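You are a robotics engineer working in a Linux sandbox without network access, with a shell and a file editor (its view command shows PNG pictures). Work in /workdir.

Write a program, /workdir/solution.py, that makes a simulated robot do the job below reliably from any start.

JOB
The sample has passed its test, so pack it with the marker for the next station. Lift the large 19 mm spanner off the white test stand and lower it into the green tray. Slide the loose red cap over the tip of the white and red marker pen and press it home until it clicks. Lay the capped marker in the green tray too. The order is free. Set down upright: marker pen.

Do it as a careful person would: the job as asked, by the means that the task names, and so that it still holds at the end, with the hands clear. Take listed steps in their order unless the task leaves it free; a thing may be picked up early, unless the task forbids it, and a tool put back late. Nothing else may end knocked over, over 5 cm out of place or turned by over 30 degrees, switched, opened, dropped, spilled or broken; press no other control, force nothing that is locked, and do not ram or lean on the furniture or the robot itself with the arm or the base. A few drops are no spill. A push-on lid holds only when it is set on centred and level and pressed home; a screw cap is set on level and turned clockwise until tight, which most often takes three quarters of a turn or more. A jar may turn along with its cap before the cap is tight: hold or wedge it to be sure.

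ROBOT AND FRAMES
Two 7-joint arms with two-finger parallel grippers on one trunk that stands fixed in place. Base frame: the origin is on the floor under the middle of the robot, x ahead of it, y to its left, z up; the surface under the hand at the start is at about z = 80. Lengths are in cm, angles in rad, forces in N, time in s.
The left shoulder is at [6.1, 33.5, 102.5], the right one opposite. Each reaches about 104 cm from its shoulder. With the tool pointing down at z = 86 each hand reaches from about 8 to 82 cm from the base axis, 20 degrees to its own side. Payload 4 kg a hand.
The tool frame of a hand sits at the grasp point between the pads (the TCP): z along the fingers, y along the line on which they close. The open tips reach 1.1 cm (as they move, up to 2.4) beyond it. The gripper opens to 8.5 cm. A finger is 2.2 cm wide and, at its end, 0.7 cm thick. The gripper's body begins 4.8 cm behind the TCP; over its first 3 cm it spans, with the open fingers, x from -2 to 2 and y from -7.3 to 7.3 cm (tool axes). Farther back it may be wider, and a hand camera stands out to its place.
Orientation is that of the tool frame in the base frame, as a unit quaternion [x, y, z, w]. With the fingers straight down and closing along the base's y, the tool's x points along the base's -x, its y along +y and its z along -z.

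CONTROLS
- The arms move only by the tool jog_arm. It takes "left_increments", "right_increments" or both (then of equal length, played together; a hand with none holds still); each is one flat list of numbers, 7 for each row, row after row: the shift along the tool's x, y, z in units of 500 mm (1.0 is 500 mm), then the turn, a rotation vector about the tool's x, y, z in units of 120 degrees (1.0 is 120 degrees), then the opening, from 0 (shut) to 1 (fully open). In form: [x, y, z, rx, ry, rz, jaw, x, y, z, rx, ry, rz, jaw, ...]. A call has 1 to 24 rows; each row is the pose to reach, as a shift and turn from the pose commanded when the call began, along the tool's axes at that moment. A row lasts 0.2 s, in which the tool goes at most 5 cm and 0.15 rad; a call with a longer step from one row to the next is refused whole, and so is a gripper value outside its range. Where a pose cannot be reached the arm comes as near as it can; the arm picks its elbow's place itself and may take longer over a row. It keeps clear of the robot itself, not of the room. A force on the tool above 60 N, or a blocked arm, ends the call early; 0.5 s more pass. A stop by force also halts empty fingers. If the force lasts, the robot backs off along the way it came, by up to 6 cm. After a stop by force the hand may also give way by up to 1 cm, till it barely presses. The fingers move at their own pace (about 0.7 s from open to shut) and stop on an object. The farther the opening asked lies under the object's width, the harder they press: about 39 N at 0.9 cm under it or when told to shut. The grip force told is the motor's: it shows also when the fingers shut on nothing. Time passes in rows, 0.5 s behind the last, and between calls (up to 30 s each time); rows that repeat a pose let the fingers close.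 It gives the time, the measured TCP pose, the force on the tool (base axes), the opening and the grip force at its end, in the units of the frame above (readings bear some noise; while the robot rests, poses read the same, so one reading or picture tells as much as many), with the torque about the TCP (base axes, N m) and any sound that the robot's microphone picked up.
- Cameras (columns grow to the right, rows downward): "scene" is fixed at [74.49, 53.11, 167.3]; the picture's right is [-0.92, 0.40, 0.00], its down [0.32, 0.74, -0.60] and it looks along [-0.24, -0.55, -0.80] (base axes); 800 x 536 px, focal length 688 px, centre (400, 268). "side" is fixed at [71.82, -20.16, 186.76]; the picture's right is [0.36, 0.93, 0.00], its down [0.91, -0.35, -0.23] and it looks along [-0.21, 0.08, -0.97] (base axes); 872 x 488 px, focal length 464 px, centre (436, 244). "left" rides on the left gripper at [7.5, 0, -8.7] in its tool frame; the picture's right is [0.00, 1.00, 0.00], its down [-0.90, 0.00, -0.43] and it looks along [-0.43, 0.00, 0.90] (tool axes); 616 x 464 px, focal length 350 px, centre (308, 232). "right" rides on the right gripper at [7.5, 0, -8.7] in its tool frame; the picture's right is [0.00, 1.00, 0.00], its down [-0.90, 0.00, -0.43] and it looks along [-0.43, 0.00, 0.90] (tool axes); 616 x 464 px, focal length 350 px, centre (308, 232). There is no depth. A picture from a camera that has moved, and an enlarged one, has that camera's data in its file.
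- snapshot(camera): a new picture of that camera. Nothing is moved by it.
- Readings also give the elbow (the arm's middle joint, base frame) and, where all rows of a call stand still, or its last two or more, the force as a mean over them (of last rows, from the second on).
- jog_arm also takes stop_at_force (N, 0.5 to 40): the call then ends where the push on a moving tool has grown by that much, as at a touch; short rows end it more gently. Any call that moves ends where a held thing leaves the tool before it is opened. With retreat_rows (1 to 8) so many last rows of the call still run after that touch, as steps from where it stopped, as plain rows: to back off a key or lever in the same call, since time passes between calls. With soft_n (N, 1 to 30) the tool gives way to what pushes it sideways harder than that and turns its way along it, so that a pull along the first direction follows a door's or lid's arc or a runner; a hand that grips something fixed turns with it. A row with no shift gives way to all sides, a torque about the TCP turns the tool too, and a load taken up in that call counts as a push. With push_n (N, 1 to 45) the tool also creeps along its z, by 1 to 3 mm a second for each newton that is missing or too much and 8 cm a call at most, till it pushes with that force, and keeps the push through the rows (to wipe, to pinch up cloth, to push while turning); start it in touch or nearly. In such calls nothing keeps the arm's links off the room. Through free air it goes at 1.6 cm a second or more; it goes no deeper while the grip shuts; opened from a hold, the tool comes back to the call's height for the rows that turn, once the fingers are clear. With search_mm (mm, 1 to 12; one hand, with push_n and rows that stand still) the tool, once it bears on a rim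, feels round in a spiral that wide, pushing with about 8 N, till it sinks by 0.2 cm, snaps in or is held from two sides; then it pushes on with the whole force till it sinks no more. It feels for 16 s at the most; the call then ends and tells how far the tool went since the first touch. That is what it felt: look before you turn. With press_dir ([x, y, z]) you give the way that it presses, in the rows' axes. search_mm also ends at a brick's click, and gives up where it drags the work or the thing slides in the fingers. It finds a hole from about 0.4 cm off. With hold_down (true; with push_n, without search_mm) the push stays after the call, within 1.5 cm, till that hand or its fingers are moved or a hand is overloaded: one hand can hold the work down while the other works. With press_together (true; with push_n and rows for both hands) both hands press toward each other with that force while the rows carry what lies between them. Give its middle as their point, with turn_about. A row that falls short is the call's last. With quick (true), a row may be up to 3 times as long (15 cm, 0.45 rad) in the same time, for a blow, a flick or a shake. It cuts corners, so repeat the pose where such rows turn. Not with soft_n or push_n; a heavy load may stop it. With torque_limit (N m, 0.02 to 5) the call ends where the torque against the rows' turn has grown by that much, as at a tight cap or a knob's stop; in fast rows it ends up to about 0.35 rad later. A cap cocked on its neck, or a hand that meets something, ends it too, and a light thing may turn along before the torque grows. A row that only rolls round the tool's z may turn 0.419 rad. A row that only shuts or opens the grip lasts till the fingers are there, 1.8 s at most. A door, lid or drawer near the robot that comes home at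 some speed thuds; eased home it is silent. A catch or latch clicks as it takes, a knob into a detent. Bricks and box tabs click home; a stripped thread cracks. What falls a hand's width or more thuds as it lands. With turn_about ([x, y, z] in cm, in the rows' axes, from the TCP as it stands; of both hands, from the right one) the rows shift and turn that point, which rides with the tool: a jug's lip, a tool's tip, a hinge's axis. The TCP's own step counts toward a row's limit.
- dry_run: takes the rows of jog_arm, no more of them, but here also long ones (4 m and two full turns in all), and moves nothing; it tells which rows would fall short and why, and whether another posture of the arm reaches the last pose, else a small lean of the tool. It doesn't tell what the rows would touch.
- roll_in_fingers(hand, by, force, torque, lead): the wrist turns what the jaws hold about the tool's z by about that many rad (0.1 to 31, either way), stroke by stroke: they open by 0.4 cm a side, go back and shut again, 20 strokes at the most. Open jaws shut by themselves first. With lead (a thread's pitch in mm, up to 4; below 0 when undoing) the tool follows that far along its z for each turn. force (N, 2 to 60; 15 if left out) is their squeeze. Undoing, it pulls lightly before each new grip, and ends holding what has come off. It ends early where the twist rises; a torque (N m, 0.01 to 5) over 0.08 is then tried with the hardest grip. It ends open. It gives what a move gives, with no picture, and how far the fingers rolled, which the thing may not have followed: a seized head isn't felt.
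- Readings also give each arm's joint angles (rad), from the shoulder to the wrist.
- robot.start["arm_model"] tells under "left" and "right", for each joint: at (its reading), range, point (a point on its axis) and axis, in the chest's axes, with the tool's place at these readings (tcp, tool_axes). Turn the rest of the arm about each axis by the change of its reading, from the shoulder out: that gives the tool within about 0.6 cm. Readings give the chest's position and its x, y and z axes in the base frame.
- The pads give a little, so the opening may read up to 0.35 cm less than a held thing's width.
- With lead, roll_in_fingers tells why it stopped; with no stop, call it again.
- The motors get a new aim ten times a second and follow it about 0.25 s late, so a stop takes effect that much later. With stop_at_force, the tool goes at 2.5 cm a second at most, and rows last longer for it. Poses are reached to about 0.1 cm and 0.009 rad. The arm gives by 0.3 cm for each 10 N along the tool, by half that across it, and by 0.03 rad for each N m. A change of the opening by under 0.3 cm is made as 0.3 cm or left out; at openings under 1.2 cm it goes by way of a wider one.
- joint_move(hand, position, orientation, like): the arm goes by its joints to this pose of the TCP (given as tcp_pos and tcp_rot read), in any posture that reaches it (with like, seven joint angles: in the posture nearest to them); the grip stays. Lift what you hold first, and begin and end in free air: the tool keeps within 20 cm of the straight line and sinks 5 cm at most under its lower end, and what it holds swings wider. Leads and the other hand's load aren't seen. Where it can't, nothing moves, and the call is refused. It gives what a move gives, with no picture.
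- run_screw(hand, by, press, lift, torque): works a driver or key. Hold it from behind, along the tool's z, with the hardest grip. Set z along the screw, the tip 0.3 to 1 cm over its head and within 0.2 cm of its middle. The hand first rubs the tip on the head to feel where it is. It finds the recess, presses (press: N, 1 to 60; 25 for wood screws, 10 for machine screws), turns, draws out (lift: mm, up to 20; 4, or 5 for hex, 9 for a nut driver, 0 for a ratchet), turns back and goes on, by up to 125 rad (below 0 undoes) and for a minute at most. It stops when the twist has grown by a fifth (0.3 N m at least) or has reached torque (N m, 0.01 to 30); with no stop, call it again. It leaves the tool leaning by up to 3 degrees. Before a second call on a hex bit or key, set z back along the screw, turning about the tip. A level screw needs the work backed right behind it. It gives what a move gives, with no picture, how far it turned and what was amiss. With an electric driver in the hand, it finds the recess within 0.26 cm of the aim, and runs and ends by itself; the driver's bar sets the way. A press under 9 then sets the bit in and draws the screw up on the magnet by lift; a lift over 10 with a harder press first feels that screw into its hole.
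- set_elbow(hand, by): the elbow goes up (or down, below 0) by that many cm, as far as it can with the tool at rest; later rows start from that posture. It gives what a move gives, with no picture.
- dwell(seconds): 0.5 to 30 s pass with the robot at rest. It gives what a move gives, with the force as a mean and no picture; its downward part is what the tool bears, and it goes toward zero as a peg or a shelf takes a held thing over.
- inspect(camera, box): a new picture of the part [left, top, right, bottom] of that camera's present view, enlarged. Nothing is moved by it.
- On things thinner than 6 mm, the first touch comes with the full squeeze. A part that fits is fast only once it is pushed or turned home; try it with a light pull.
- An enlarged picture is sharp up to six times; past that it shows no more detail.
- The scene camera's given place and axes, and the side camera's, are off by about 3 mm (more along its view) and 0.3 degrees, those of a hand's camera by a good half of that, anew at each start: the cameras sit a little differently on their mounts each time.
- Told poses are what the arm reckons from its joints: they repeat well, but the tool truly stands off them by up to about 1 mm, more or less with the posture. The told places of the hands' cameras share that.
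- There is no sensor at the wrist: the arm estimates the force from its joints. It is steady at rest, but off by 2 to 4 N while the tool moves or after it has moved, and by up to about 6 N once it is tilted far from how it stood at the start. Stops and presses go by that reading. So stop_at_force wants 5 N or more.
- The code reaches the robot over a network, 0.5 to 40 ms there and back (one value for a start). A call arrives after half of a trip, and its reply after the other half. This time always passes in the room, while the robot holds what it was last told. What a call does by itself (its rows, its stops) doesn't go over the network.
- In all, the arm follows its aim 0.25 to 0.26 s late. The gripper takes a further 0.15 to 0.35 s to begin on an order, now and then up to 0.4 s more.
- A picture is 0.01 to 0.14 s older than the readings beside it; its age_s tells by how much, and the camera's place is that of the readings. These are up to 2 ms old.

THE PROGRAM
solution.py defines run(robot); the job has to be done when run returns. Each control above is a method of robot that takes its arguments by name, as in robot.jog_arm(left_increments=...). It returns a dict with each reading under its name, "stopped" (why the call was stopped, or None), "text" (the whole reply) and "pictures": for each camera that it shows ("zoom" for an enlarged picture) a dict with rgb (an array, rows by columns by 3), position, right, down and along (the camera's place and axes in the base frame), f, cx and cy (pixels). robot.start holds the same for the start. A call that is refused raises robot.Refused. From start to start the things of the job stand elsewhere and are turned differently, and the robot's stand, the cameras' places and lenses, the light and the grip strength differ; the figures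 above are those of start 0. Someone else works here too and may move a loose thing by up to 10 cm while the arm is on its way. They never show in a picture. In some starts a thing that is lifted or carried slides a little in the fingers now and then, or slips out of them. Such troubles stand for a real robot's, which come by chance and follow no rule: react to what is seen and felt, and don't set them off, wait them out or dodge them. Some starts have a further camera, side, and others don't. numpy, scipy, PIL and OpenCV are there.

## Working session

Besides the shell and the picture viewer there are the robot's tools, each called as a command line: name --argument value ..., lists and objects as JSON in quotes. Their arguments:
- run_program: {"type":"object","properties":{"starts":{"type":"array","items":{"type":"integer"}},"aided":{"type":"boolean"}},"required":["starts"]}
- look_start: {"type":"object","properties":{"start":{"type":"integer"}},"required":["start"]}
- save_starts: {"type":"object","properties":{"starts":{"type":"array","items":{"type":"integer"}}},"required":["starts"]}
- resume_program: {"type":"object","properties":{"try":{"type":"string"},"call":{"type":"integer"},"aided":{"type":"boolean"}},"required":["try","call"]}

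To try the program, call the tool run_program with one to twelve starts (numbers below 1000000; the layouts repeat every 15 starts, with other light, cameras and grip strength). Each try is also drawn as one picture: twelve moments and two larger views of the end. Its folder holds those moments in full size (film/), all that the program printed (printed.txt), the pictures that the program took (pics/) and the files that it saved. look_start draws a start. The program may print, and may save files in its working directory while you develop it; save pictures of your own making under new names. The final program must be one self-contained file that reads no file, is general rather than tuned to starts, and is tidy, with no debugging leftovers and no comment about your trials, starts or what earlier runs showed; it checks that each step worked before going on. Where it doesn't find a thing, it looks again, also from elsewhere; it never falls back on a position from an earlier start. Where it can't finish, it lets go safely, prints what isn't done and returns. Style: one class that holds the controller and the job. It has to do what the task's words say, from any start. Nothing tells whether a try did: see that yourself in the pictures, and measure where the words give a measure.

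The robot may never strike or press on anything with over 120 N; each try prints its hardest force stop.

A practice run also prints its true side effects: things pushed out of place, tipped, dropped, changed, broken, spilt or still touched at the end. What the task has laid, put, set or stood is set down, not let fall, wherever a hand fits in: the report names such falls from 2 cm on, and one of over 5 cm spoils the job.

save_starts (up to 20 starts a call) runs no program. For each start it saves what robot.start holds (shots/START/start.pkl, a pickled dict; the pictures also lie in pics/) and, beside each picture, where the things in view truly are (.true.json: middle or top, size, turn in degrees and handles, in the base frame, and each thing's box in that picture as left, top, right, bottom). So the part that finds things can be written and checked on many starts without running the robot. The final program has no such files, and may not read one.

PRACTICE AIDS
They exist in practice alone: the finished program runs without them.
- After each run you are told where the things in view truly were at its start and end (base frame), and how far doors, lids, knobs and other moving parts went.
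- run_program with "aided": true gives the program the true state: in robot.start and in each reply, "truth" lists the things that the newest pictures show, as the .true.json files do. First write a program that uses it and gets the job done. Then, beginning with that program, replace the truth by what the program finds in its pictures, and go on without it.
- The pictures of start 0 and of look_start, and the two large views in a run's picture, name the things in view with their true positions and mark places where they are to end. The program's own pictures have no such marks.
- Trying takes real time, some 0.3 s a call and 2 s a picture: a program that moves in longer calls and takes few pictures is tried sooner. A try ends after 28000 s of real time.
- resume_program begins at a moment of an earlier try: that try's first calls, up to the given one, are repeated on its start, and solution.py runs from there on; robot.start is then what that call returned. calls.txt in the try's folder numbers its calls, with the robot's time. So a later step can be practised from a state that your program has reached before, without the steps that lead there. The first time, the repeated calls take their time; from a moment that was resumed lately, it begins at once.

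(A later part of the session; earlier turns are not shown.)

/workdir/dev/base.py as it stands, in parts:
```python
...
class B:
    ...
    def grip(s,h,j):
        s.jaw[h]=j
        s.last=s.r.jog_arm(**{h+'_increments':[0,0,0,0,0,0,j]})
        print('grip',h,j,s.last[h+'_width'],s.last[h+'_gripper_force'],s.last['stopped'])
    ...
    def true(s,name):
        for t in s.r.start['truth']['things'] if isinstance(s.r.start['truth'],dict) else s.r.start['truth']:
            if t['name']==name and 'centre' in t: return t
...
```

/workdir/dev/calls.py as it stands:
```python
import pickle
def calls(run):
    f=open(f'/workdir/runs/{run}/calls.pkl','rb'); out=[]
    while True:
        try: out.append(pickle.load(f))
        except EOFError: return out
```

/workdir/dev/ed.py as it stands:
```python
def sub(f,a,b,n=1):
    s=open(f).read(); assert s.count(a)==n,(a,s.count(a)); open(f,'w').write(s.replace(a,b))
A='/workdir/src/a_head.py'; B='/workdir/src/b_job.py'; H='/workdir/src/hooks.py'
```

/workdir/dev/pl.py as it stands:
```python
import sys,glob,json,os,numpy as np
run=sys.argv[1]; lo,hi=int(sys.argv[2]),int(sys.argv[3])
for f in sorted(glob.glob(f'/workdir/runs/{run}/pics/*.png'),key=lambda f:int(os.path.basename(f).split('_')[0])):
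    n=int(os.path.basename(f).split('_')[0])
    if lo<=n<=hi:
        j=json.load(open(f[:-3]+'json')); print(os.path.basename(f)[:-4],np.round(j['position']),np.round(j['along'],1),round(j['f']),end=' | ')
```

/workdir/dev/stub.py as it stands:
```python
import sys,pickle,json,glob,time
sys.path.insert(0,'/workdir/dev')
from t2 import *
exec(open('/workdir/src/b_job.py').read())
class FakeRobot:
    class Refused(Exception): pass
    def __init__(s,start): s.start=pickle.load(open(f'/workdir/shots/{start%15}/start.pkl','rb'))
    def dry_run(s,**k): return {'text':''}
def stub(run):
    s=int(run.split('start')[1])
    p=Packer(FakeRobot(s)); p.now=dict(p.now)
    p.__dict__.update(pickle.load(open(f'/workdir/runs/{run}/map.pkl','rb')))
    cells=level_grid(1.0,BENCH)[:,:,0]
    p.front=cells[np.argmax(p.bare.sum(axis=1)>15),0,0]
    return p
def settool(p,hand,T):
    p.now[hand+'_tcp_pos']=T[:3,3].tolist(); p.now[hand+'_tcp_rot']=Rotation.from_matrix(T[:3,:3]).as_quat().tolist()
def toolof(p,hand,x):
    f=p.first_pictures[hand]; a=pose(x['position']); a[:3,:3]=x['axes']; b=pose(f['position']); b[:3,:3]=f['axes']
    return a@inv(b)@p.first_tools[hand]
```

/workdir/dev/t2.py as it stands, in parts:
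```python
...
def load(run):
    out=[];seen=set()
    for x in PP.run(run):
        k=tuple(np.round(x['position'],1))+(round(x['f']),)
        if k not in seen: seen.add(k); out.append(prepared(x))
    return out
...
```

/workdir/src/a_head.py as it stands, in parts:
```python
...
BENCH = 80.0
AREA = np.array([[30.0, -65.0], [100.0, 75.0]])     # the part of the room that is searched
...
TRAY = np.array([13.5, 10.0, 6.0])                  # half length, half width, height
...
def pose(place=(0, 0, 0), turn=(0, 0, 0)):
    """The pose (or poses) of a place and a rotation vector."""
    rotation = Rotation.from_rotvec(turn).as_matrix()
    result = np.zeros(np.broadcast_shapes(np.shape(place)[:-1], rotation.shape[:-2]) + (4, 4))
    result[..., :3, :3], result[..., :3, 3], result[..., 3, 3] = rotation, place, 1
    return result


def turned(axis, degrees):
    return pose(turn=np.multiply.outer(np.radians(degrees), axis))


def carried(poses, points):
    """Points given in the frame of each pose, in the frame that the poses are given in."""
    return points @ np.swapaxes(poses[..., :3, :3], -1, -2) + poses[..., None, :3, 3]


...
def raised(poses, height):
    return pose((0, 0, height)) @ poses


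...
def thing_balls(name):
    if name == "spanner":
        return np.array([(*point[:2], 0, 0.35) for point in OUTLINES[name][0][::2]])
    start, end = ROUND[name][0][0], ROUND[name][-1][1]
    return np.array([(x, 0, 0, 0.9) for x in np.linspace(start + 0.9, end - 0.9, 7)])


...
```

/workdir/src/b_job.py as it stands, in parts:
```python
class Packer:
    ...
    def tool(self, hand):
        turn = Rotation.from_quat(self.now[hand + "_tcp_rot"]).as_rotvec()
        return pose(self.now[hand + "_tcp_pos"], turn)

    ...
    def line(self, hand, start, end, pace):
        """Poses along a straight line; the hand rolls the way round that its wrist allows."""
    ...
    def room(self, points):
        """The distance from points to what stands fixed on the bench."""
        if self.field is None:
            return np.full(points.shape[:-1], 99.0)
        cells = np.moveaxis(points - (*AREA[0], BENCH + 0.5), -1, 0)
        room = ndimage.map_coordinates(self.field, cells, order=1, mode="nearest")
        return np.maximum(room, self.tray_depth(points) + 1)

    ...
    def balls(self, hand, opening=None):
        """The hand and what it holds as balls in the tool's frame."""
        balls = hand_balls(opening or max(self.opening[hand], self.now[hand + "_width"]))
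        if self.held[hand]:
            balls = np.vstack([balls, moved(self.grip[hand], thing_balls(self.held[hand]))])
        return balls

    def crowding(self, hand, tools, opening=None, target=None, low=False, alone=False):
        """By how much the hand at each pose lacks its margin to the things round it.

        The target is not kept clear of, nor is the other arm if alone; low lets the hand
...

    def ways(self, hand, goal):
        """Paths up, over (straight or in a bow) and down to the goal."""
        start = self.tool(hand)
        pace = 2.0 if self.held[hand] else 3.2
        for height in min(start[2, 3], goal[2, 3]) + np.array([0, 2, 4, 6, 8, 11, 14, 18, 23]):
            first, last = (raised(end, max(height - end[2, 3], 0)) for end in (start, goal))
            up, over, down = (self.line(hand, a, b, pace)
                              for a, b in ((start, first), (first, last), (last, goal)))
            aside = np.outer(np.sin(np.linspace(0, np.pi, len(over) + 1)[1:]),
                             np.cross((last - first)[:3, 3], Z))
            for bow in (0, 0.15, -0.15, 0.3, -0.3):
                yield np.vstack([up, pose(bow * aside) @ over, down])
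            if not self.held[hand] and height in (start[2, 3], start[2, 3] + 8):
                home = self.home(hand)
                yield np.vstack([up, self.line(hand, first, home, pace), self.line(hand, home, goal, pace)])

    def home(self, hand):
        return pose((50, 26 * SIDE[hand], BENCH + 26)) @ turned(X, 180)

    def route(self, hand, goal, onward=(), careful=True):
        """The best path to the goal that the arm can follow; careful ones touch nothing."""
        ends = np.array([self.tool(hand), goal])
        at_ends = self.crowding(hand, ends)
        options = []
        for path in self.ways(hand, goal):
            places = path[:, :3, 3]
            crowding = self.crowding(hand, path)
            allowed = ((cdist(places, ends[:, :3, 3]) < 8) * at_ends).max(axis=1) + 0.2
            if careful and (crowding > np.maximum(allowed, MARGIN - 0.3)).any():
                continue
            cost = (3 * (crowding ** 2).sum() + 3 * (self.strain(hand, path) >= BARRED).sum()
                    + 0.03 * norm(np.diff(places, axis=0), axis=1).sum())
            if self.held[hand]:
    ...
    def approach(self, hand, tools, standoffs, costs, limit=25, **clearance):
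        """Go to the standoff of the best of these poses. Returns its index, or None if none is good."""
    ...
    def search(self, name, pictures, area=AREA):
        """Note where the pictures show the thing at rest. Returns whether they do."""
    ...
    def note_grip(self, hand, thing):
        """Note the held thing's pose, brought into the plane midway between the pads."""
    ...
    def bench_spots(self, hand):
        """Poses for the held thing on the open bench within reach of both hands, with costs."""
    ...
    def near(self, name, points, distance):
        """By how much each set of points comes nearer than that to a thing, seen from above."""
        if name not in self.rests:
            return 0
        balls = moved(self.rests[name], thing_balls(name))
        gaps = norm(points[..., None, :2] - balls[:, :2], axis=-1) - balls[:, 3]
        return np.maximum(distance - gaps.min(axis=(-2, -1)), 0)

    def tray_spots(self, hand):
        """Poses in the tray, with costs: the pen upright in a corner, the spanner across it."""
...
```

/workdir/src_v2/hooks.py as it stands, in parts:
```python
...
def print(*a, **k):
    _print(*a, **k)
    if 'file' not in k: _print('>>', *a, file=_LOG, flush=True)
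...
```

```bash
cd /workdir; grep -v ' dry ' runs/017_start20/log.txt | cut -c1-200 | sed -n '/put left tray=True/,$p' | head -44; echo; grep -v ' dry \|stop_at_force' runs/017_start27/log.txt | cut -c1-200 | sed -n '/put left tray=True/,$p' | head -30
```

```text
#99 168s put left tray=True True spanner(78.25 -22.74 85.65 h-81.7 e0.0) tray(60.64 17.81 80.00 h90.6 e0.0) pen(66.92 27.77 86.30 h30.6 e90.0) cpu 3.0
#101 173s pick left spanner False  cpu 0.3
#107 185s search spanner (78.19 -22.73 85.65 h-81.9 e0.0) [0.3, 0.3, 0.19, 0.08] n1 true ([78.2, -22.9, 85.6], -82.0, 0, 107) cpu 2.2
#109 189s search spanner (78.22 -22.78 85.65 h-82.1 e0.0) [0.24, 0.24, 0.13, 0.13] n1 true ([78.2, -22.9, 85.6], -82.0, 0, 109) cpu 2.2
#109 189s close_in right spanner tool (77.29 -18.64 86.90 h95.1 e-9.6) z [ 0.29 -0.13 -0.95] in thing [-4.23 -0.36  1.25] crowd 0.14 cpu 4.5
   #111 jog right ['stop_at_force'] [77.37, -18.71, 86.81] F [0.9, 1.1, -0.7] w 4.0 
#114 198s pick right spanner True grip (-4.06 0.00 2.02 h-180.0 e9.7) w 1.64 cpu 4.9
#114 198s put right tray=True False tray(60.64 17.81 80.00 h90.6 e0.0) pen(66.92 27.77 86.30 h30.6 e90.0) cpu 0.1
   #116 jog right [] [64.89, -9.44, 93.22] F [1.7, 1.4, -1.2] w 0.0 stopped in row 10 (right hand): the held thing left the tool
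>> Setback: the spanner slipped out of the right hand.
#119 205s search spanner (69.02 -13.82 80.50 h-92.7 e0.0) [0.32, 0.32, 0.22, 0.22] n1 true ([69.1, -14.0, 80.5], -93.0, 0, 119) cpu 2.0
#124 215s search spanner (69.18 -13.75 80.50 h-93.1 e0.0) [0.23, 0.22, 0.22, 0.15] n1 true ([69.1, -14.0, 80.5], -93.0, 0, 124) cpu 2.1
#126 219s search spanner (69.13 -13.19 80.50 h-93.0 e0.0) [0.22, 0.22, 0.11, 0.07] n1 true ([69.1, -14.0, 80.5], -93.0, 0, 126) cpu 2.3
#126 219s close_in left spanner tool (68.48 -12.43 82.88 h-94.4 e4.8) z [ 0.27 -0.1  -0.96] in thing [-0.72 -0.68  2.38] crowd 2.07 cpu 4.5
   #128 jog left ['stop_at_force'] [68.1, -12.28, 84.63] F [-0.8, 1.9, 0.4] w 4.0 stopped in row 9 (left hand): touch
   #129 jog left ['stop_at_force'] [68.09, -12.26, 84.62] F [-0.4, 1.2, 0.6] w 4.0 stopped in row 3 (left hand): touch
>> Setback: the fingers met something on their way to the spanner.
#135 234s search spanner (69.03 -13.83 80.50 h-92.7 e0.0) [0.29, 0.29, 0.11, 0.13] n1 true ([69.1, -14.0, 80.5], -93.0, 0, 135) cpu 2.2
#140 244s search spanner (69.13 -14.15 80.50 h-93.0 e0.0) [0.29, 0.12, 0.26, 0.29] n1 true ([69.1, -14.0, 80.5], -93.0, 0, 140) cpu 2.2
#142 248s search spanner (69.09 -14.12 80.50 h-93.2 e0.0) [0.23, 0.2, 0.21, 0.09] n1 true ([69.1, -14.0, 80.5], -93.0, 0, 142) cpu 2.4
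#142 248s close_in left spanner tool (68.45 -13.37 82.88 h85.4 e-4.8) z [ 0.27 -0.1  -0.96] in thing [-0.72 -0.68  2.38] crowd 2.07 cpu 4.7
   #144 jog left ['stop_at_force'] [68.1, -13.18, 84.6] F [-1.5, -0.1, 1.2] w 4.04 stopped in row 9 (left hand): touch
   #145 jog left ['stop_at_force'] [68.09, -13.21, 84.59] F [-1.4, 0.0, 1.1] w 4.04 stopped in row 3 (left hand): touch
>> Setback: the fingers met something on their way to the spanner.
#151 264s search spanner (69.11 -13.80 80.50 h-92.9 e0.0) [0.26, 0.1, 0.1, 0.26] n1 true ([69.1, -14.0, 80.5], -93.0, 0, 151) cpu 1.7
#156 273s search spanner (69.14 -13.76 80.50 h-93.0 e0.0) [0.25, 0.07, 0.07, 0.25] n1 true ([69.1, -14.0, 80.5], -93.0, 0, 156) cpu 1.9
#158 277s search spanner (67.05 -12.77 84.92 h87.6 e-0.9) [0.18, 0.25, 0.22, 0.22] n1 true ([69.1, -14.0, 80.5], -93.0, 0, 158) cpu 1.9
#158 277s close_in left spanner None cpu 3.9
#162 283s search spanner (69.22 -14.05 80.50 h-93.3 e0.0) [0.14, 0.23, 0.23, 0.23] n1 true ([69.1, -14.0, 80.5], -93.0, 0, 162) cpu 1.9
#162 283s close_in left spanner None cpu 2.0
#166 288s search spanner (69.18 -13.68 80.50 h-92.9 e0.0) [0.25, 0.06, 0.06, 0.25] n1 true ([69.1, -14.0, 80.5], -93.0, 0, 166) cpu 1.5
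#168 291s search spanner (68.07 -12.41 84.41 h86.4 e-3.4) [0.18, 0.26, 0.12, 0.12] n1 true ([69.1, -14.0, 80.5], -93.0, 0, 168) cpu 1.4
#168 291s close_in left spanner None cpu 3.0
#172 298s search spanner (69.16 -14.16 80.50 h-93.1 e0.0) [0.12, 0.22, 0.22, 0.22] n1 true ([69.1, -14.0, 80.5], -93.0, 0, 172) cpu 1.7
#172 298s close_in left spanner None cpu 1.8
#176 303s search spanner (69.09 -13.79 80.50 h-92.9 e0.0) [0.25, 0.07, 0.07, 0.25] n1 true ([69.1, -14.0, 80.5], -93.0, 0, 176) cpu 1.9
#178 307s search spanner (68.04 -12.38 84.17 h87.3 e-2.2) [0.18, 0.25, 0.16, 0.24] n1 true ([69.1, -14.0, 80.5], -93.0, 0, 178) cpu 2.0
#178 307s close_in left spanner None cpu 4.0
>> Setback: the spanner isn't found at rest.
#182 313s search spanner (69.15 -13.79 80.50 h-93.3 e0.0) [0.2, 0.27, 0.27, 0.27] n1 true ([69.1, -14.0, 80.5], -93.0, 0, 182) cpu 1.8
#182 313s close_in left spanner None cpu 1.8
#183 315s pick left spanner False  cpu 2.2
#188 324s search spanner (69.12 -13.58 80.50 h-92.8 e0.0) [0.33, 0.33, 0.32, 0.25] n1 true ([69.1, -14.0, 80.5], -93.0, 0, 188) cpu 1.4
#190 328s search spanner (69.13 -13.72 80.50 h-92.7 e0.0) [0.24, 0.24, 0.14, 0.13] n1 true ([69.1, -14.0, 80.5], -93.0, 0, 190) cpu 1.4

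#74 130s put left tray=True True spanner(78.28 -22.91 85.65 h-82.2 e0.0) tray(62.45 34.21 80.00 h3.7 e0.0) pen(52.28 39.65 86.30 h168.7 e90.0) cpu 3.2
#76 136s pick left spanner False  cpu 0.3
#81 143s search spanner (78.25 -22.86 85.65 h-82.3 e0.0) [0.28, 0.12, 0.28, 0.13] n1 true ([78.2, -22.9, 85.6], -82.0, 0, 81) cpu 2.2
#83 147s search spanner (78.16 -22.89 85.65 h-82.9 e0.0) [0.24, 0.14, 0.24, 0.11] n1 true ([78.2, -22.9, 85.6], -82.0, 0, 83) cpu 2.2
#83 147s close_in right spanner tool (77.28 -18.74 86.90 h94.3 e-9.6) z [ 0.29 -0.14 -0.95] in thing [-4.23 -0.36  1.25] crowd 0.02 cpu 4.5
#88 156s pick right spanner True grip (-3.98 0.00 1.95 h-180.0 e9.8) w 1.65 cpu 4.9
#88 156s put right tray=True False tray(62.45 34.21 80.00 h3.7 e0.0) pen(52.28 39.65 86.30 h168.7 e90.0) cpu 0.1
   #90 jog right [] [74.74, -16.61, 93.13] F [0.6, -0.9, -0.6] w 0.0 stopped in row 4 (right hand): the held thing left the tool
>> Setback: the spanner slipped out of the right hand.
#93 162s search spanner (79.52 -24.02 85.65 h-90.9 e0.0) [0.27, 0.22, 0.07, 0.22] n1 true ([79.7, -24.0, 85.6], -90.0, 0, 93) cpu 2.3
#95 167s pick left spanner False  cpu 0.3
#98 171s search spanner (79.64 -24.05 85.65 h-90.7 e0.0) [0.26, 0.26, 0.22, 0.11] n1 true ([79.7, -24.0, 85.6], -90.0, 0, 98) cpu 2.3
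#100 176s search spanner (79.71 -24.08 85.65 h-90.7 e0.0) [0.26, 0.26, 0.17, 0.17] n1 true ([79.7, -24.0, 85.6], -90.0, 0, 100) cpu 2.2
#100 176s close_in right spanner tool (79.41 -18.72 86.94 h85.1 e-14.4) z [ 0.26 -0.26 -0.93] in thing [-5.36 -0.37  1.29] crowd 0.00 cpu 4.6
#105 184s pick right spanner True grip (-4.81 0.00 2.73 h180.0 e14.9) w 1.65 cpu 4.9
#105 184s put right tray=True False tray(62.45 34.21 80.00 h3.7 e0.0) pen(52.28 39.65 86.30 h168.7 e90.0) cpu 0.1
   #107 jog right [] [70.38, -11.62, 93.3] F [0.7, -0.3, -0.9] w 0.0 stopped in row 9 (right hand): the held thing left the tool
>> Setback: the spanner slipped out of the right hand.
#110 191s search spanner (73.82 -18.87 84.30 h-99.6 e0.0) [0.3, 0.3, 0.3, 0.13] n1 true ([73.9, -18.9, 84.3], -99.0, 0, 110) cpu 2.2
#112 196s pick left spanner False  cpu 0.3
#115 200s search spanner (73.89 -18.92 84.30 h-99.8 e0.0) [0.3, 0.21, 0.13, 0.06] n1 true ([73.9, -18.9, 84.3], -99.0, 0, 115) cpu 2.2
#117 204s search spanner (73.85 -19.15 84.30 h-99.7 e0.0) [0.28, 0.19, 0.18, 0.14] n1 true ([73.9, -18.9, 84.3], -99.0, 0, 117) cpu 2.2
#117 204s close_in right spanner tool (73.55 -19.10 86.45 h80.3 e0.0) z [ 0.14 -0.02 -0.99] in thing [ 0.   -0.3   2.15] crowd 0.00 cpu 4.5
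#122 213s pick right spanner True grip (-0.04 0.00 2.19 h180.0 e0.2) w 1.59 cpu 4.9
#122 213s put right tray=True False tray(62.45 34.21 80.00 h3.7 e0.0) pen(52.28 39.65 86.30 h168.7 e90.0) cpu 0.1
   #125 jog right [] [55.71, -4.87, 86.19] F [-0.4, -0.6, 0.5] w 0.0 stopped in row 4 (right hand): the held thing left the tool
>> Setback: the spanner slipped out of the right hand.
#130 224s search spanner (56.62 -4.81 80.50 h-109.0 e0.0) [0.26, 0.26, 0.07, 0.26] n2 true ([56.8, -4.8, 80.5], -109.0, 0, 130) cpu 2.9
#135 235s search spanner (56.76 -4.79 80.50 h-108.7 e0.0) [0.3, 0.09, 0.09, 0.2] n1 true ([56.8, -4.8, 80.5], -109.0, 0, 135) cpu 2.4
#137 240s search spanner (56.67 -4.99 80.50 h-108.6 e0.0) [0.23, 0.17, 0.09, 0.09] n1 true ([56.8, -4.8, 80.5], -109.0, 0, 137) cpu 2.3
```

```bash
cd /workdir/dev; python3 pl.py 017_start20 116 160; python3 - <<'E'
from t2 import *
import glob
from PIL import Image
fs=[sorted(glob.glob(f'/workdir/runs/017_start20/pics/{n}_*.png')) for n in (118,123,125,157)]
print(fs)
ims=[cv2.resize(np.array(Image.open(f[0]).convert('RGB')),(616,464)) for f in fs if f]
while len(ims)<4: ims.append(ims[0]*0)
Image.fromarray(np.vstack([np.hstack(ims[:2]),np.hstack(ims[2:])])).save('m.png')
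E
```

```text
118_left [46. 15. 92.] [0.9 0.5 0.1] 350 | 119_zoom [ 61.  -1. 111.] [ 0.   0.6 -0.8] 533 | 128_right [ 71.  -8. 105.] [ 0.3 -0.5 -0.8] 350 | 131_right [73. -9. 98.] [ 0.3 -0.5 -0.8] 350 | 142_zoom [ 69.  -8. 119.] [-0.1 -0.2 -1. ] 441 | 148_left [ 62. -19. 103.] [ 0.3  0.3 -0.9] 350 | 150_left [ 64. -19.  96.] [ 0.3  0.3 -0.9] 350 | [['/workdir/runs/017_start20/pics/118_left.png'], [], [], []]
```

View /workdir/dev/m.png

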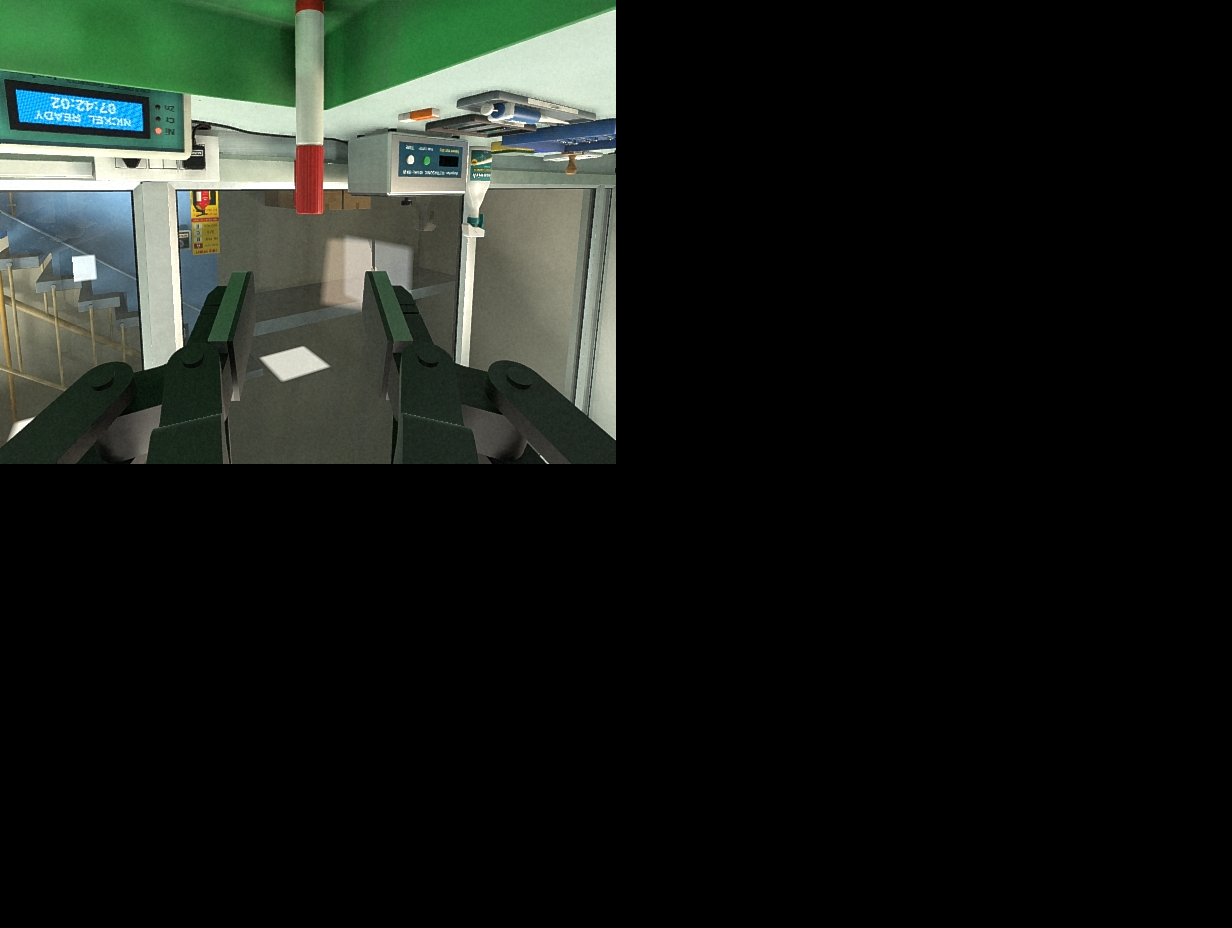

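```bash
cd /workdir/dev; cat > four.py <<'E'
import sys,glob,cv2,numpy as np
from PIL import Image
run=sys.argv[1]
ims=[]
for n in sys.argv[2:]:
    im=Image.open(sorted(glob.glob(f'/workdir/runs/{run}/pics/{int(n):03d}_*.png'))[0]).convert('RGB'); im.thumbnail((616,464)); c=Image.new('RGB',(616,464)); c.paste(im); ims.append(np.array(c))
if len(ims)%2: ims.append(ims[0]*0)
Image.fromarray(np.vstack([np.hstack(ims[i:i+2]) for i in range(0,len(ims),2)])).save('/workdir/dev/m.png')
E
python3 four.py 017_start20 142 148 150 131
```

```text
(no output)
```

View /workdir/dev/m.png

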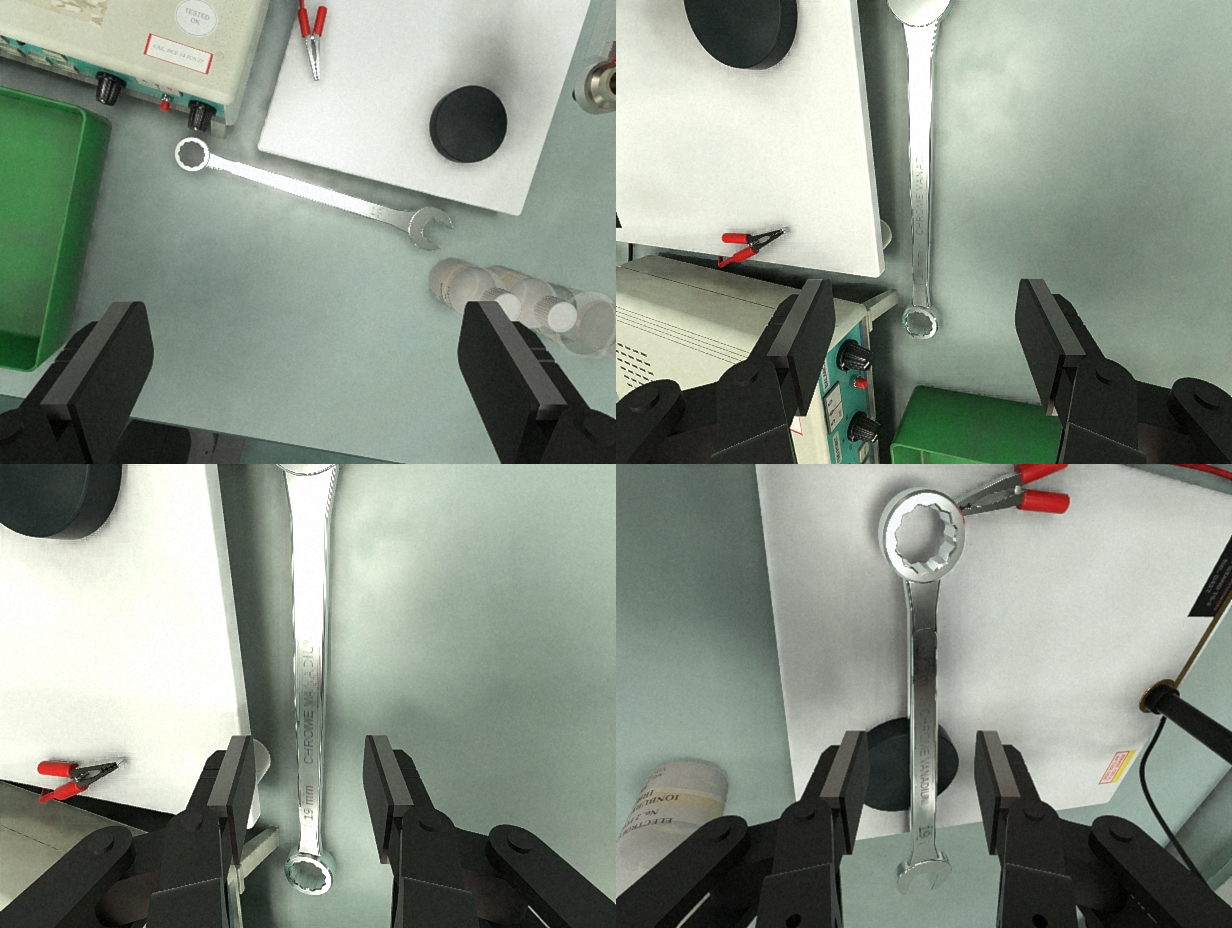

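```bash
cd /workdir; python3 - <<'E'
import json,glob
seen=set()
for f in sorted(glob.glob('shots/5/pics/*.true.json')):
    for t in json.load(open(f))['things']:
        if t['name'] in ('marker pen','marker cap','spanner','test stand','pass tray','rubber pad','nickel electrolyte bottle','balance knob','right tilt foot') or 'meter' in t['name']:
            k=(t['name'],tuple(t))
            if k not in seen: seen.add(k); print({a:b for a,b in t.items() if a!='box'})
E
grep -h 'search pen' runs/017_start16/log.txt | cut -c1-200; grep -B3 -A12 'cap slipped' runs/017_start20/log.txt | grep -v ' dry ' | cut -c1-190
```

```text
{'name': 'spanner', 'centre': [78.2, -22.9, 85.6], 'size': [25.8, 4.1, 1.1], 'yaw': -82.0, 'tilt': 0, 'foot_top_z': [85.0, 86.1]}
{'name': 'pass tray', 'top': [60.7, 17.7, 80.4], 'size': [26.4, 19.4], 'yaw': 91.0}
{'name': 'marker pen', 'centre': [61.9, -1.9, 80.9], 'size': [1.8, 1.8, 11.8], 'yaw': -90.0, 'tilt': 90, 'foot_top_z': [79.8, 81.9]}
{'name': 'pass tray', 'centre': [60.7, 17.7, 83.0], 'size': [27.0, 20.0, 6.0], 'yaw': 91.0, 'tilt': 0, 'foot_top_z': [80.0, 86.0]}
{'name': 'marker cap', 'centre': [55.9, -12.0, 82.2], 'size': [1.8, 2.0, 4.4], 'yaw': -90.0, 'tilt': 0, 'foot_top_z': [80.0, 84.4]}
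{'name': 'balance knob', 'centre': [72.4, -3.3, 86.5], 'handles': [[71.9, -3.3, 86.5]], 'moves': 'turns', 'axis': [0.99, -0.03, -0.13], 'pivot': [72.8, -3.3, 86.4], 'now': 0.0, 'shut_open': [-120.0, 120.0]}
{'name': 'right tilt foot', 'centre': [72.7, -4.3, 81.9], 'moves': 'turns', 'axis': [-0.03, -1.0, 0.0], 'pivot': [73.2, -4.3, 83.3], 'now': -0.0, 'shut_open': [0.0, 95.0]}
{'name': 'marker pen', 'centre': [61.9, -1.9, 80.9], 'size': [1.8, 1.8, 11.8], 'yaw': -90.0, 'tilt': 90, 'foot_top_z': [79.8, 81.9]}
{'name': 'pass tray', 'centre': [60.7, 17.7, 83.0], 'size': [27.0, 20.0, 6.0], 'yaw': 91.0, 'tilt': 0, 'foot_top_z': [80.0, 86.0]}
{'name': 'marker cap', 'centre': [55.9, -12.0, 82.2], 'size': [1.8, 2.0, 4.4], 'yaw': -90.0, 'tilt': 0, 'foot_top_z': [80.0, 84.4]}
{'name': 'balance knob', 'centre': [72.4, -3.3, 86.5], 'handles': [[71.9, -3.3, 86.5]], 'moves': 'turns', 'axis': [0.99, -0.03, -0.13], 'pivot': [72.8, -3.3, 86.4], 'now': 0.0, 'shut_open': [-120.0, 120.0]}
{'name': 'right tilt foot', 'centre': [72.7, -4.3, 81.9], 'moves': 'turns', 'axis': [-0.03, -1.0, 0.0], 'pivot': [73.2, -4.3, 83.3], 'now': -0.0, 'shut_open': [0.0, 95.0]}
{'name': 'spanner', 'centre': [78.2, -22.9, 85.6], 'size': [25.8, 4.1, 1.1], 'yaw': -82.0, 'tilt': 0, 'foot_top_z': [85.0, 86.1]}
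#75 132s search pen (60.51 53.58 86.30 h109.7 e90.0) [0.34, 0.34, 0.06, 0.04] n2 true ([60.6, 53.5, 86.3], -81.0, 0, 75) cpu 1.1
#139 241s search pen (60.78 53.67 86.30 h109.7 e90.0) [0.31, 0.31, 0.13, 0.13] n1 true ([60.7, 53.5, 86.3], -81.0, 0, 139) cpu 0.4
   #23 jog left ['stop_at_force'] [55.82, -12.03, 84.12] F [3.3, 1.3, 0.4] w 4.04 
#26 56s pick left cap True grip (0.30 0.00 1.97 h180.0 e-75.1) w 2.04 cpu 0.8
   #28 jog left [] [56.3, -4.62, 91.95] F [2.2, 1.8, 0.7] w 0.0 stopped in row 7 (left hand): the held thing left the tool
>> Setback: the cap slipped out of the left hand.
#34 64s search cap (55.08 -11.05 80.90 h-113.6 e0.0) [0.55, 0.55, 0.55, 0.55] n2 true ([55.0, -11.2, 80.8], -24.0, 90, 34) cpu 0.6
#39 72s search cap (54.94 -11.15 80.90 h-112.7 e0.0) [0.57, 0.57, 0.57, 0.57] n1 true ([55.0, -11.2, 80.8], -24.0, 90, 39) cpu 0.4
   hollow 0.79 [-13.   8.  16.]
#39 72s find_mouth (54.94 -11.15 80.90 h-112.7 e0.0) true ([55.0, -11.2, 80.8], -24.0, 90, 39) cpu 0.6
#43 80s search cap (54.95 -11.39 80.90 h-113.7 e0.0) [0.51, 0.51, 0.51, 0.51] n1 true ([55.0, -11.2, 80.8], -24.0, 90, 43) cpu 0.4
#45 83s search cap (54.97 -11.42 80.90 h-113.9 e0.0) [0.54, 0.54, 0.54, 0.54] n1 true ([55.0, -11.2, 80.8], -24.0, 90, 45) cpu 0.3
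#45 83s close_in left cap tool (54.30 -12.25 82.88 h69.0 e19.8) z [ 0.26  0.26 -0.93] in thing [ 1.03 -0.28  1.98] crowd 0.00 cpu 0.8
   #47 jog left ['stop_at_force'] [54.29, -12.24, 82.81] F [0.4, 1.7, -0.6] w 4.04 
#50 90s pick left cap True grip (0.26 0.00 2.37 h180.0 e-20.4) w 1.8 cpu 2.5
#56 100s search marker (61.84 -1.74 80.90 h0.1 e0.0) [0.4, 0.21, 0.4, 0.21] n1 true ([61.9, -1.9, 80.9], -90.0, 90, 56) cpu 0.7
#58 103s search marker (61.83 -1.69 80.90 h0.1 e0.0) [0.33, 0.17, 0.17, 0.06] n1 true ([61.9, -1.9, 80.9], -90.0, 90, 58) cpu 0.6
#58 103s close_in right marker tool (61.67 -1.95 82.73 h-0.6 e5.0) z [ 0.09  0.14 -0.99] in thing [-0.16 -0.26  1.83] crowd 0.11 cpu 1.4
```

```bash
cd /workdir/dev; cat > slips.py <<'E'
import glob,os,sys,numpy as np
from calls import calls
for d in sorted(glob.glob('/workdir/runs/*/calls.pkl')):
    run=d.split('/')[-2]
    if run<(sys.argv[1] if len(sys.argv)>1 else '0'): continue
    out=[]; t0={}; w={'left':8,'right':8}; dist={}; last={}; mv={}
    for n,name,kw,r in calls(run):
        if name!='jog_arm': continue
        for h in ('left','right'):
            if h+'_increments' in kw:
                jaw=kw[h+'_increments'][-1]; p=np.array(r[h+'_tcp_pos'])
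                if h in t0: dist[h]+=np.linalg.norm(p-last[h]); mv[h]+=1
                last[h]=p
                if jaw==0 and r[h+'_width']>1 and h not in t0: t0[h]=r['time_s']; dist[h]=0; mv[h]=0
                if jaw>0 and h in t0: out.append('%s ok %.0fs'%(h[0],r['time_s']-t0.pop(h)))
            if h in t0 and r[h+'_width']<0.8: out.append('%s SLIP %.1fs %.0fcm call%d'%(h[0],r['time_s']-t0.pop(h),dist[h],mv[h]))
    if any('SLIP' in o for o in out) : print(run,' | '.join(out))
    else: print(run,'-',end='; ')
E
python3 slips.py
```

```text
015_start0 -; 015_start6 -; 015_start9 -; 016_start1 -; 016_start10 r ok 24s | l ok 71s | r SLIP 3.7s 9cm call2 | r ok 17s | l ok 24s
016_start11 -; 016_start13 -; 016_start3 -; 016_start8 -; 017_start16 -; 017_start18 -; 017_start20 l SLIP 3.5s 12cm call2 | r ok 28s | l ok 77s | r SLIP 4.8s 18cm call2
017_start23 -; 017_start27 r ok 25s | l ok 73s | r SLIP 3.7s 7cm call2 | r SLIP 4.2s 15cm call2 | r SLIP 8.8s 32cm call3 | l ok 26s
017_start29 -; 
```

```bash
cd /workdir; for r in 016_start10 016_start11 016_start13 017_start16 017_start18 017_start23 017_start29; do echo $r; grep -A12 'pick right spanner True' runs/$r/log.txt | grep 'pick right\|look_in_hand right\|put right tray=.* True' | cut -c1-150; done
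```

```text
016_start10
#88 155s pick right spanner True grip (-3.84 0.00 2.18 h-180.0 e15.1) w 1.56 cpu 4.9
#114 197s pick right spanner True grip (-3.83 0.00 2.32 h-180.0 e14.8) w 1.6 cpu 9.7
#117 203s look_in_hand right True grip (-3.62 0.00 2.61 h-180.0 e22.6) at (47.99 -14.83 83.58 h-88.8 e-7.7) [0.25, 0.22, 0.26] true ([48.0, -15.1, 83.
#125 214s put right tray=False True tray(52.31 16.71 80.00 h76.6 e0.0) pen(48.63 27.48 86.30 h-163.4 e90.0) spanner(48.00 -15.00 80.50 h-90.0 e0.0) cp
016_start11
#89 157s pick right spanner True grip (-3.89 0.00 2.31 h-180.0 e15.2) w 1.59 cpu 4.7
#96 166s look_in_hand right True grip (-3.99 0.00 2.05 h-180.0 e14.9) at (50.78 14.87 89.69 h-28.8 e0.3) [0.31, 0.31, 0.31] true ([50.9, 14.9, 89.3], 
#106 181s put right tray=True True pen(60.60 21.49 86.30 h-132.1 e90.0) tray(50.90 14.64 80.00 h2.9 e0.0) spanner(50.88 14.73 80.90 h-29.0 e0.0) cpu 4
016_start13
#99 168s pick right spanner True grip (-3.91 0.00 2.08 h180.0 e10.5) w 1.64 cpu 5.1
#104 175s look_in_hand right True grip (-4.29 0.00 2.16 h180.0 e8.3) at (58.04 -1.39 83.93 h-90.7 e2.3) [0.24, 0.24, 0.24] true ([58.0, -1.1, 83.9], -
#112 187s put right tray=False True tray(71.26 32.45 80.00 h160.9 e0.0) pen(63.86 41.93 86.30 h100.9 e90.0) spanner(58.00 -1.00 80.50 h-90.0 e0.0) cpu
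017_start16
#90 161s pick right spanner True grip (-3.94 0.00 1.75 h-180.0 e5.3) w 1.64 cpu 5.1
#95 167s look_in_hand right True grip (-3.32 0.00 1.72 h180.0 e6.3) at (58.02 3.63 83.95 h-89.8 e-1.0) [0.28, 0.28, 0.28] true ([58.0, 3.2, 84.0], -90
#103 180s put right tray=False True tray(69.16 46.25 80.00 h169.7 e0.0) pen(60.51 53.58 86.30 h109.7 e90.0) spanner(58.00 3.00 80.50 h-90.0 e0.0) cpu 
017_start18
#94 164s pick right spanner True grip (-3.96 0.00 2.12 h-180.0 e10.2) w 1.66 cpu 5.1
#97 169s look_in_hand right True grip (-4.10 0.00 1.90 h180.0 e8.6) at (55.93 -5.22 84.16 h-90.2 e1.8) [0.38, 0.38, 0.38] true ([56.0, -5.1, 83.8], -9
#105 181s put right tray=False True tray(55.80 38.32 80.00 h109.3 e0.0) pen(58.15 49.44 86.30 h139.3 e90.0) spanner(56.00 -5.00 80.50 h-90.0 e0.0) cpu
017_start23
#89 154s pick right spanner True grip (-3.80 0.00 2.30 h180.0 e15.2) w 1.6 cpu 5.0
#92 160s look_in_hand right True grip (-3.74 0.00 2.19 h-180.0 e14.9) at (52.02 -8.90 83.99 h-90.1 e0.3) [0.31, 0.32, 0.31] true ([52.1, -8.8, 83.8], 
#100 172s put right tray=False True tray(51.48 24.22 80.00 h80.5 e0.0) pen(46.97 34.41 86.30 h-159.5 e90.0) spanner(52.00 -9.00 80.50 h-90.0 e0.0) cpu
017_start29
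#94 167s pick right spanner True grip (-3.94 0.00 2.09 h180.0 e10.3) w 1.64 cpu 4.9
#98 173s look_in_hand right True grip (-3.98 0.00 1.98 h-180.0 e10.4) at (53.99 -7.02 84.12 h-90.0 e-0.2) [0.35, 0.36, 0.36] true ([54.1, -6.9, 83.9],
#106 185s put right tray=False True tray(65.92 35.01 80.00 h85.5 e0.0) pen(60.18 45.36 86.30 h115.5 e90.0) spanner(54.00 -7.00 80.50 h-90.0 e0.0) cpu 
```

```bash
cd /workdir/dev; python3 - <<'E'
from ed import *
s=open(B).read()
a=s.index('    def ways(self, hand, goal):'); b=s.index('    def home(self, hand):')
s=s[:a]+'''    def ways(self, hand, goal):
        """Paths up, over and down to the goal; they may swerve, and turn a long load on the way."""
        def through(*poses):
            return np.vstack([self.line(hand, a, b, pace) for a, b in zip(poses, poses[1:])])

        start = self.tool(hand)
        pace = 2.0 if self.held[hand] else 3.2
        twists = (0, 20, -20, 40, -40) if self.held[hand] == "spanner" else [0]
        for rise in (0, 2, 4, 6, 8, 11, 14, 18, 23):
            height = min(start[2, 3], goal[2, 3]) + rise
            first, last = (raised(end, max(height - end[2, 3], 0)) for end in (start, goal))
            up, over, down = through(start, first), through(first, last), through(last, goal)
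            yield np.vstack([up, over, down])
            thirds = over[[len(over) // 4, len(over) * 2 // 3]]
            aside = np.cross((last - first)[:3, 3], Z)
            for swerve, twist in product((0, 0.12, -0.12, 0.25, -0.25), twists):
                if (swerve or twist) and len(over) > 3:
                    bends = turned(Z, twist) @ thirds
                    bends[:, :3, 3] = thirds[:, :3, 3] + swerve * aside
                    yield np.vstack([up, through(first, *bends, last), down])
            if not self.held[hand] and rise in (0, 11):
                yield np.vstack([up, through(first, self.home(hand), goal)])

    def hazard(self, hand, path):
        """A cost for carrying a load high, near the bench's edge or over things it could fall on."""
        load = carried(path @ self.grip[hand], thing_balls(self.held[hand])[:, :3])
        below = load * (1, 1, 0) + (BENCH + 8) * Z
        over_things = np.maximum(4.5 - self.room(below).min(axis=1), self.near("pen", below, 4))
        by_edge = np.maximum(self.front + 8 - load[..., 0].mean(axis=1), 0)
        return 0.15 * load[..., 2].max() + (0.04 * np.maximum(over_things, 0) ** 2 + 0.05 * by_edge).sum()

'''+s[b:]
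open(B,'w').write(s)
sub(B,'''            if self.held[hand]:
                # Keep a load low and over the bench, with room for it to sag.
                load = (path @ self.grip[hand])[:, :3, 3]
                cost += 0.1 * load[:, 2].max() + 0.05 * np.maximum(self.front + 8 - load[:, 0], 0).sum()
                if self.held[hand] == "spanner":
                    cost += 0.2 * (self.crowding(hand, raised(path, -4)) ** 2).sum()
''','''            if self.held[hand]:
                cost += self.hazard(hand, path)
            if self.held[hand] == "spanner":    # it may sag
                cost += 0.2 * (self.crowding(hand, raised(path, -2)) ** 2).sum()
''')
E
cat > t6.py <<'E'
from stub import *
from calls import calls
import re
from PIL import Image
ims=[]
for run in sys.argv[1:]:
    p=stub(run); log=open(f'/workdir/runs/{run}/log.txt').read()
    m=re.search(r'#(\d+) \d+s pick right spanner True',log); n=int(m.group(1))
    r=[c for c in calls(run) if c[0]<=n and c[1]=='jog_arm'][-1][3]; p.now.update(r)
    sp=p.rests.pop('spanner'); p.rests.pop('cap'); p.rests.pop('marker')
    m=re.findall(r'pen\(([-\d.]+) ([-\d.]+)',log)[0]; p.rests['pen']=pose((float(m[0]),float(m[1]),86.3))@turned(Y,-90)
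    p.held['right']='spanner'; p.opening['right']=0; p.note_grip('right',raised(sp,2.5))
    paths=[]
    def follow(hand,path): paths.append(path); settool(p,hand,path[-1])
    p.follow=follow
    t=time.time()
    for in_tray,limit in ((True,6),(False,25)):
        spots,costs=p.tray_spots('right') if in_tray else p.bench_spots('right')
        tools=spots@inv(p.grip['right'])
        i=p.approach('right',tools,raised(tools,8.5 if in_tray else 3.5),costs+1+tools[:,2,2],limit)
        if i is not None: break
    path=paths[0]; L=path@p.grip['right']
    print(run,in_tray,len(path),'zmax %.1f'%L[:,2,3].max(),'hazard %.1f'%(p.hazard('right',path)-.15*L[:,2,3].max()),'crowd %.2f'%p.crowding('right',path).max(),'t %.1f'%(time.time()-t))
    k=6; f=p.field[:,:,8]; im=np.dstack([(f<0.3)*200,(p.field[:,:,1]<0.3)*90,p.bare*90]).astype(np.uint8)[::-1,::-1]
    im=cv2.resize(im,None,fx=k,fy=k,interpolation=cv2.INTER_NEAREST).copy()
    px=lambda q:(int((AREA[1,1]-q[1]-.5)*k),int((AREA[1,0]-q[0]-.5)*k))
    for T in L: a,b=carried(T,np.array([[-12.9,0,0],[12.9,0,0]])); cv2.line(im,px(a),px(b),(255,255,255),1)
    c=carried(p.rests['tray'],np.array([(1,1,0),(-1,1,0),(-1,-1,0),(1,-1,0)])*TRAY); cv2.polylines(im,[np.array([px(q) for q in c])],True,(0,255,0),2)
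    cv2.circle(im,px(p.rests['pen'][:3,3]),5,(255,255,0),-1)
    ims.append(im[30:400,130:770])
if len(ims)%2: ims.append(ims[0]*0)
Image.fromarray(np.vstack([np.hstack(ims[i:i+2]) for i in range(0,len(ims),2)])).save('m.png')
E
python3 t6.py 017_start20 017_start16 017_start23 017_start29 016_start11 016_start10
```

```text
017_start20 False 28 zmax 92.0 hazard 2.8 crowd 0.00 t 1.4
017_start16 False 25 zmax 88.1 hazard 1.2 crowd 0.15 t 1.3
017_start23 False 25 zmax 88.2 hazard 0.2 crowd 0.02 t 1.4
017_start29 False 24 zmax 88.1 hazard 0.3 crowd 0.00 t 1.3
016_start11 True 31 zmax 90.1 hazard 0.7 crowd 0.00 t 0.9
016_start10 False 24 zmax 88.1 hazard 1.1 crowd 0.00 t 1.4
```

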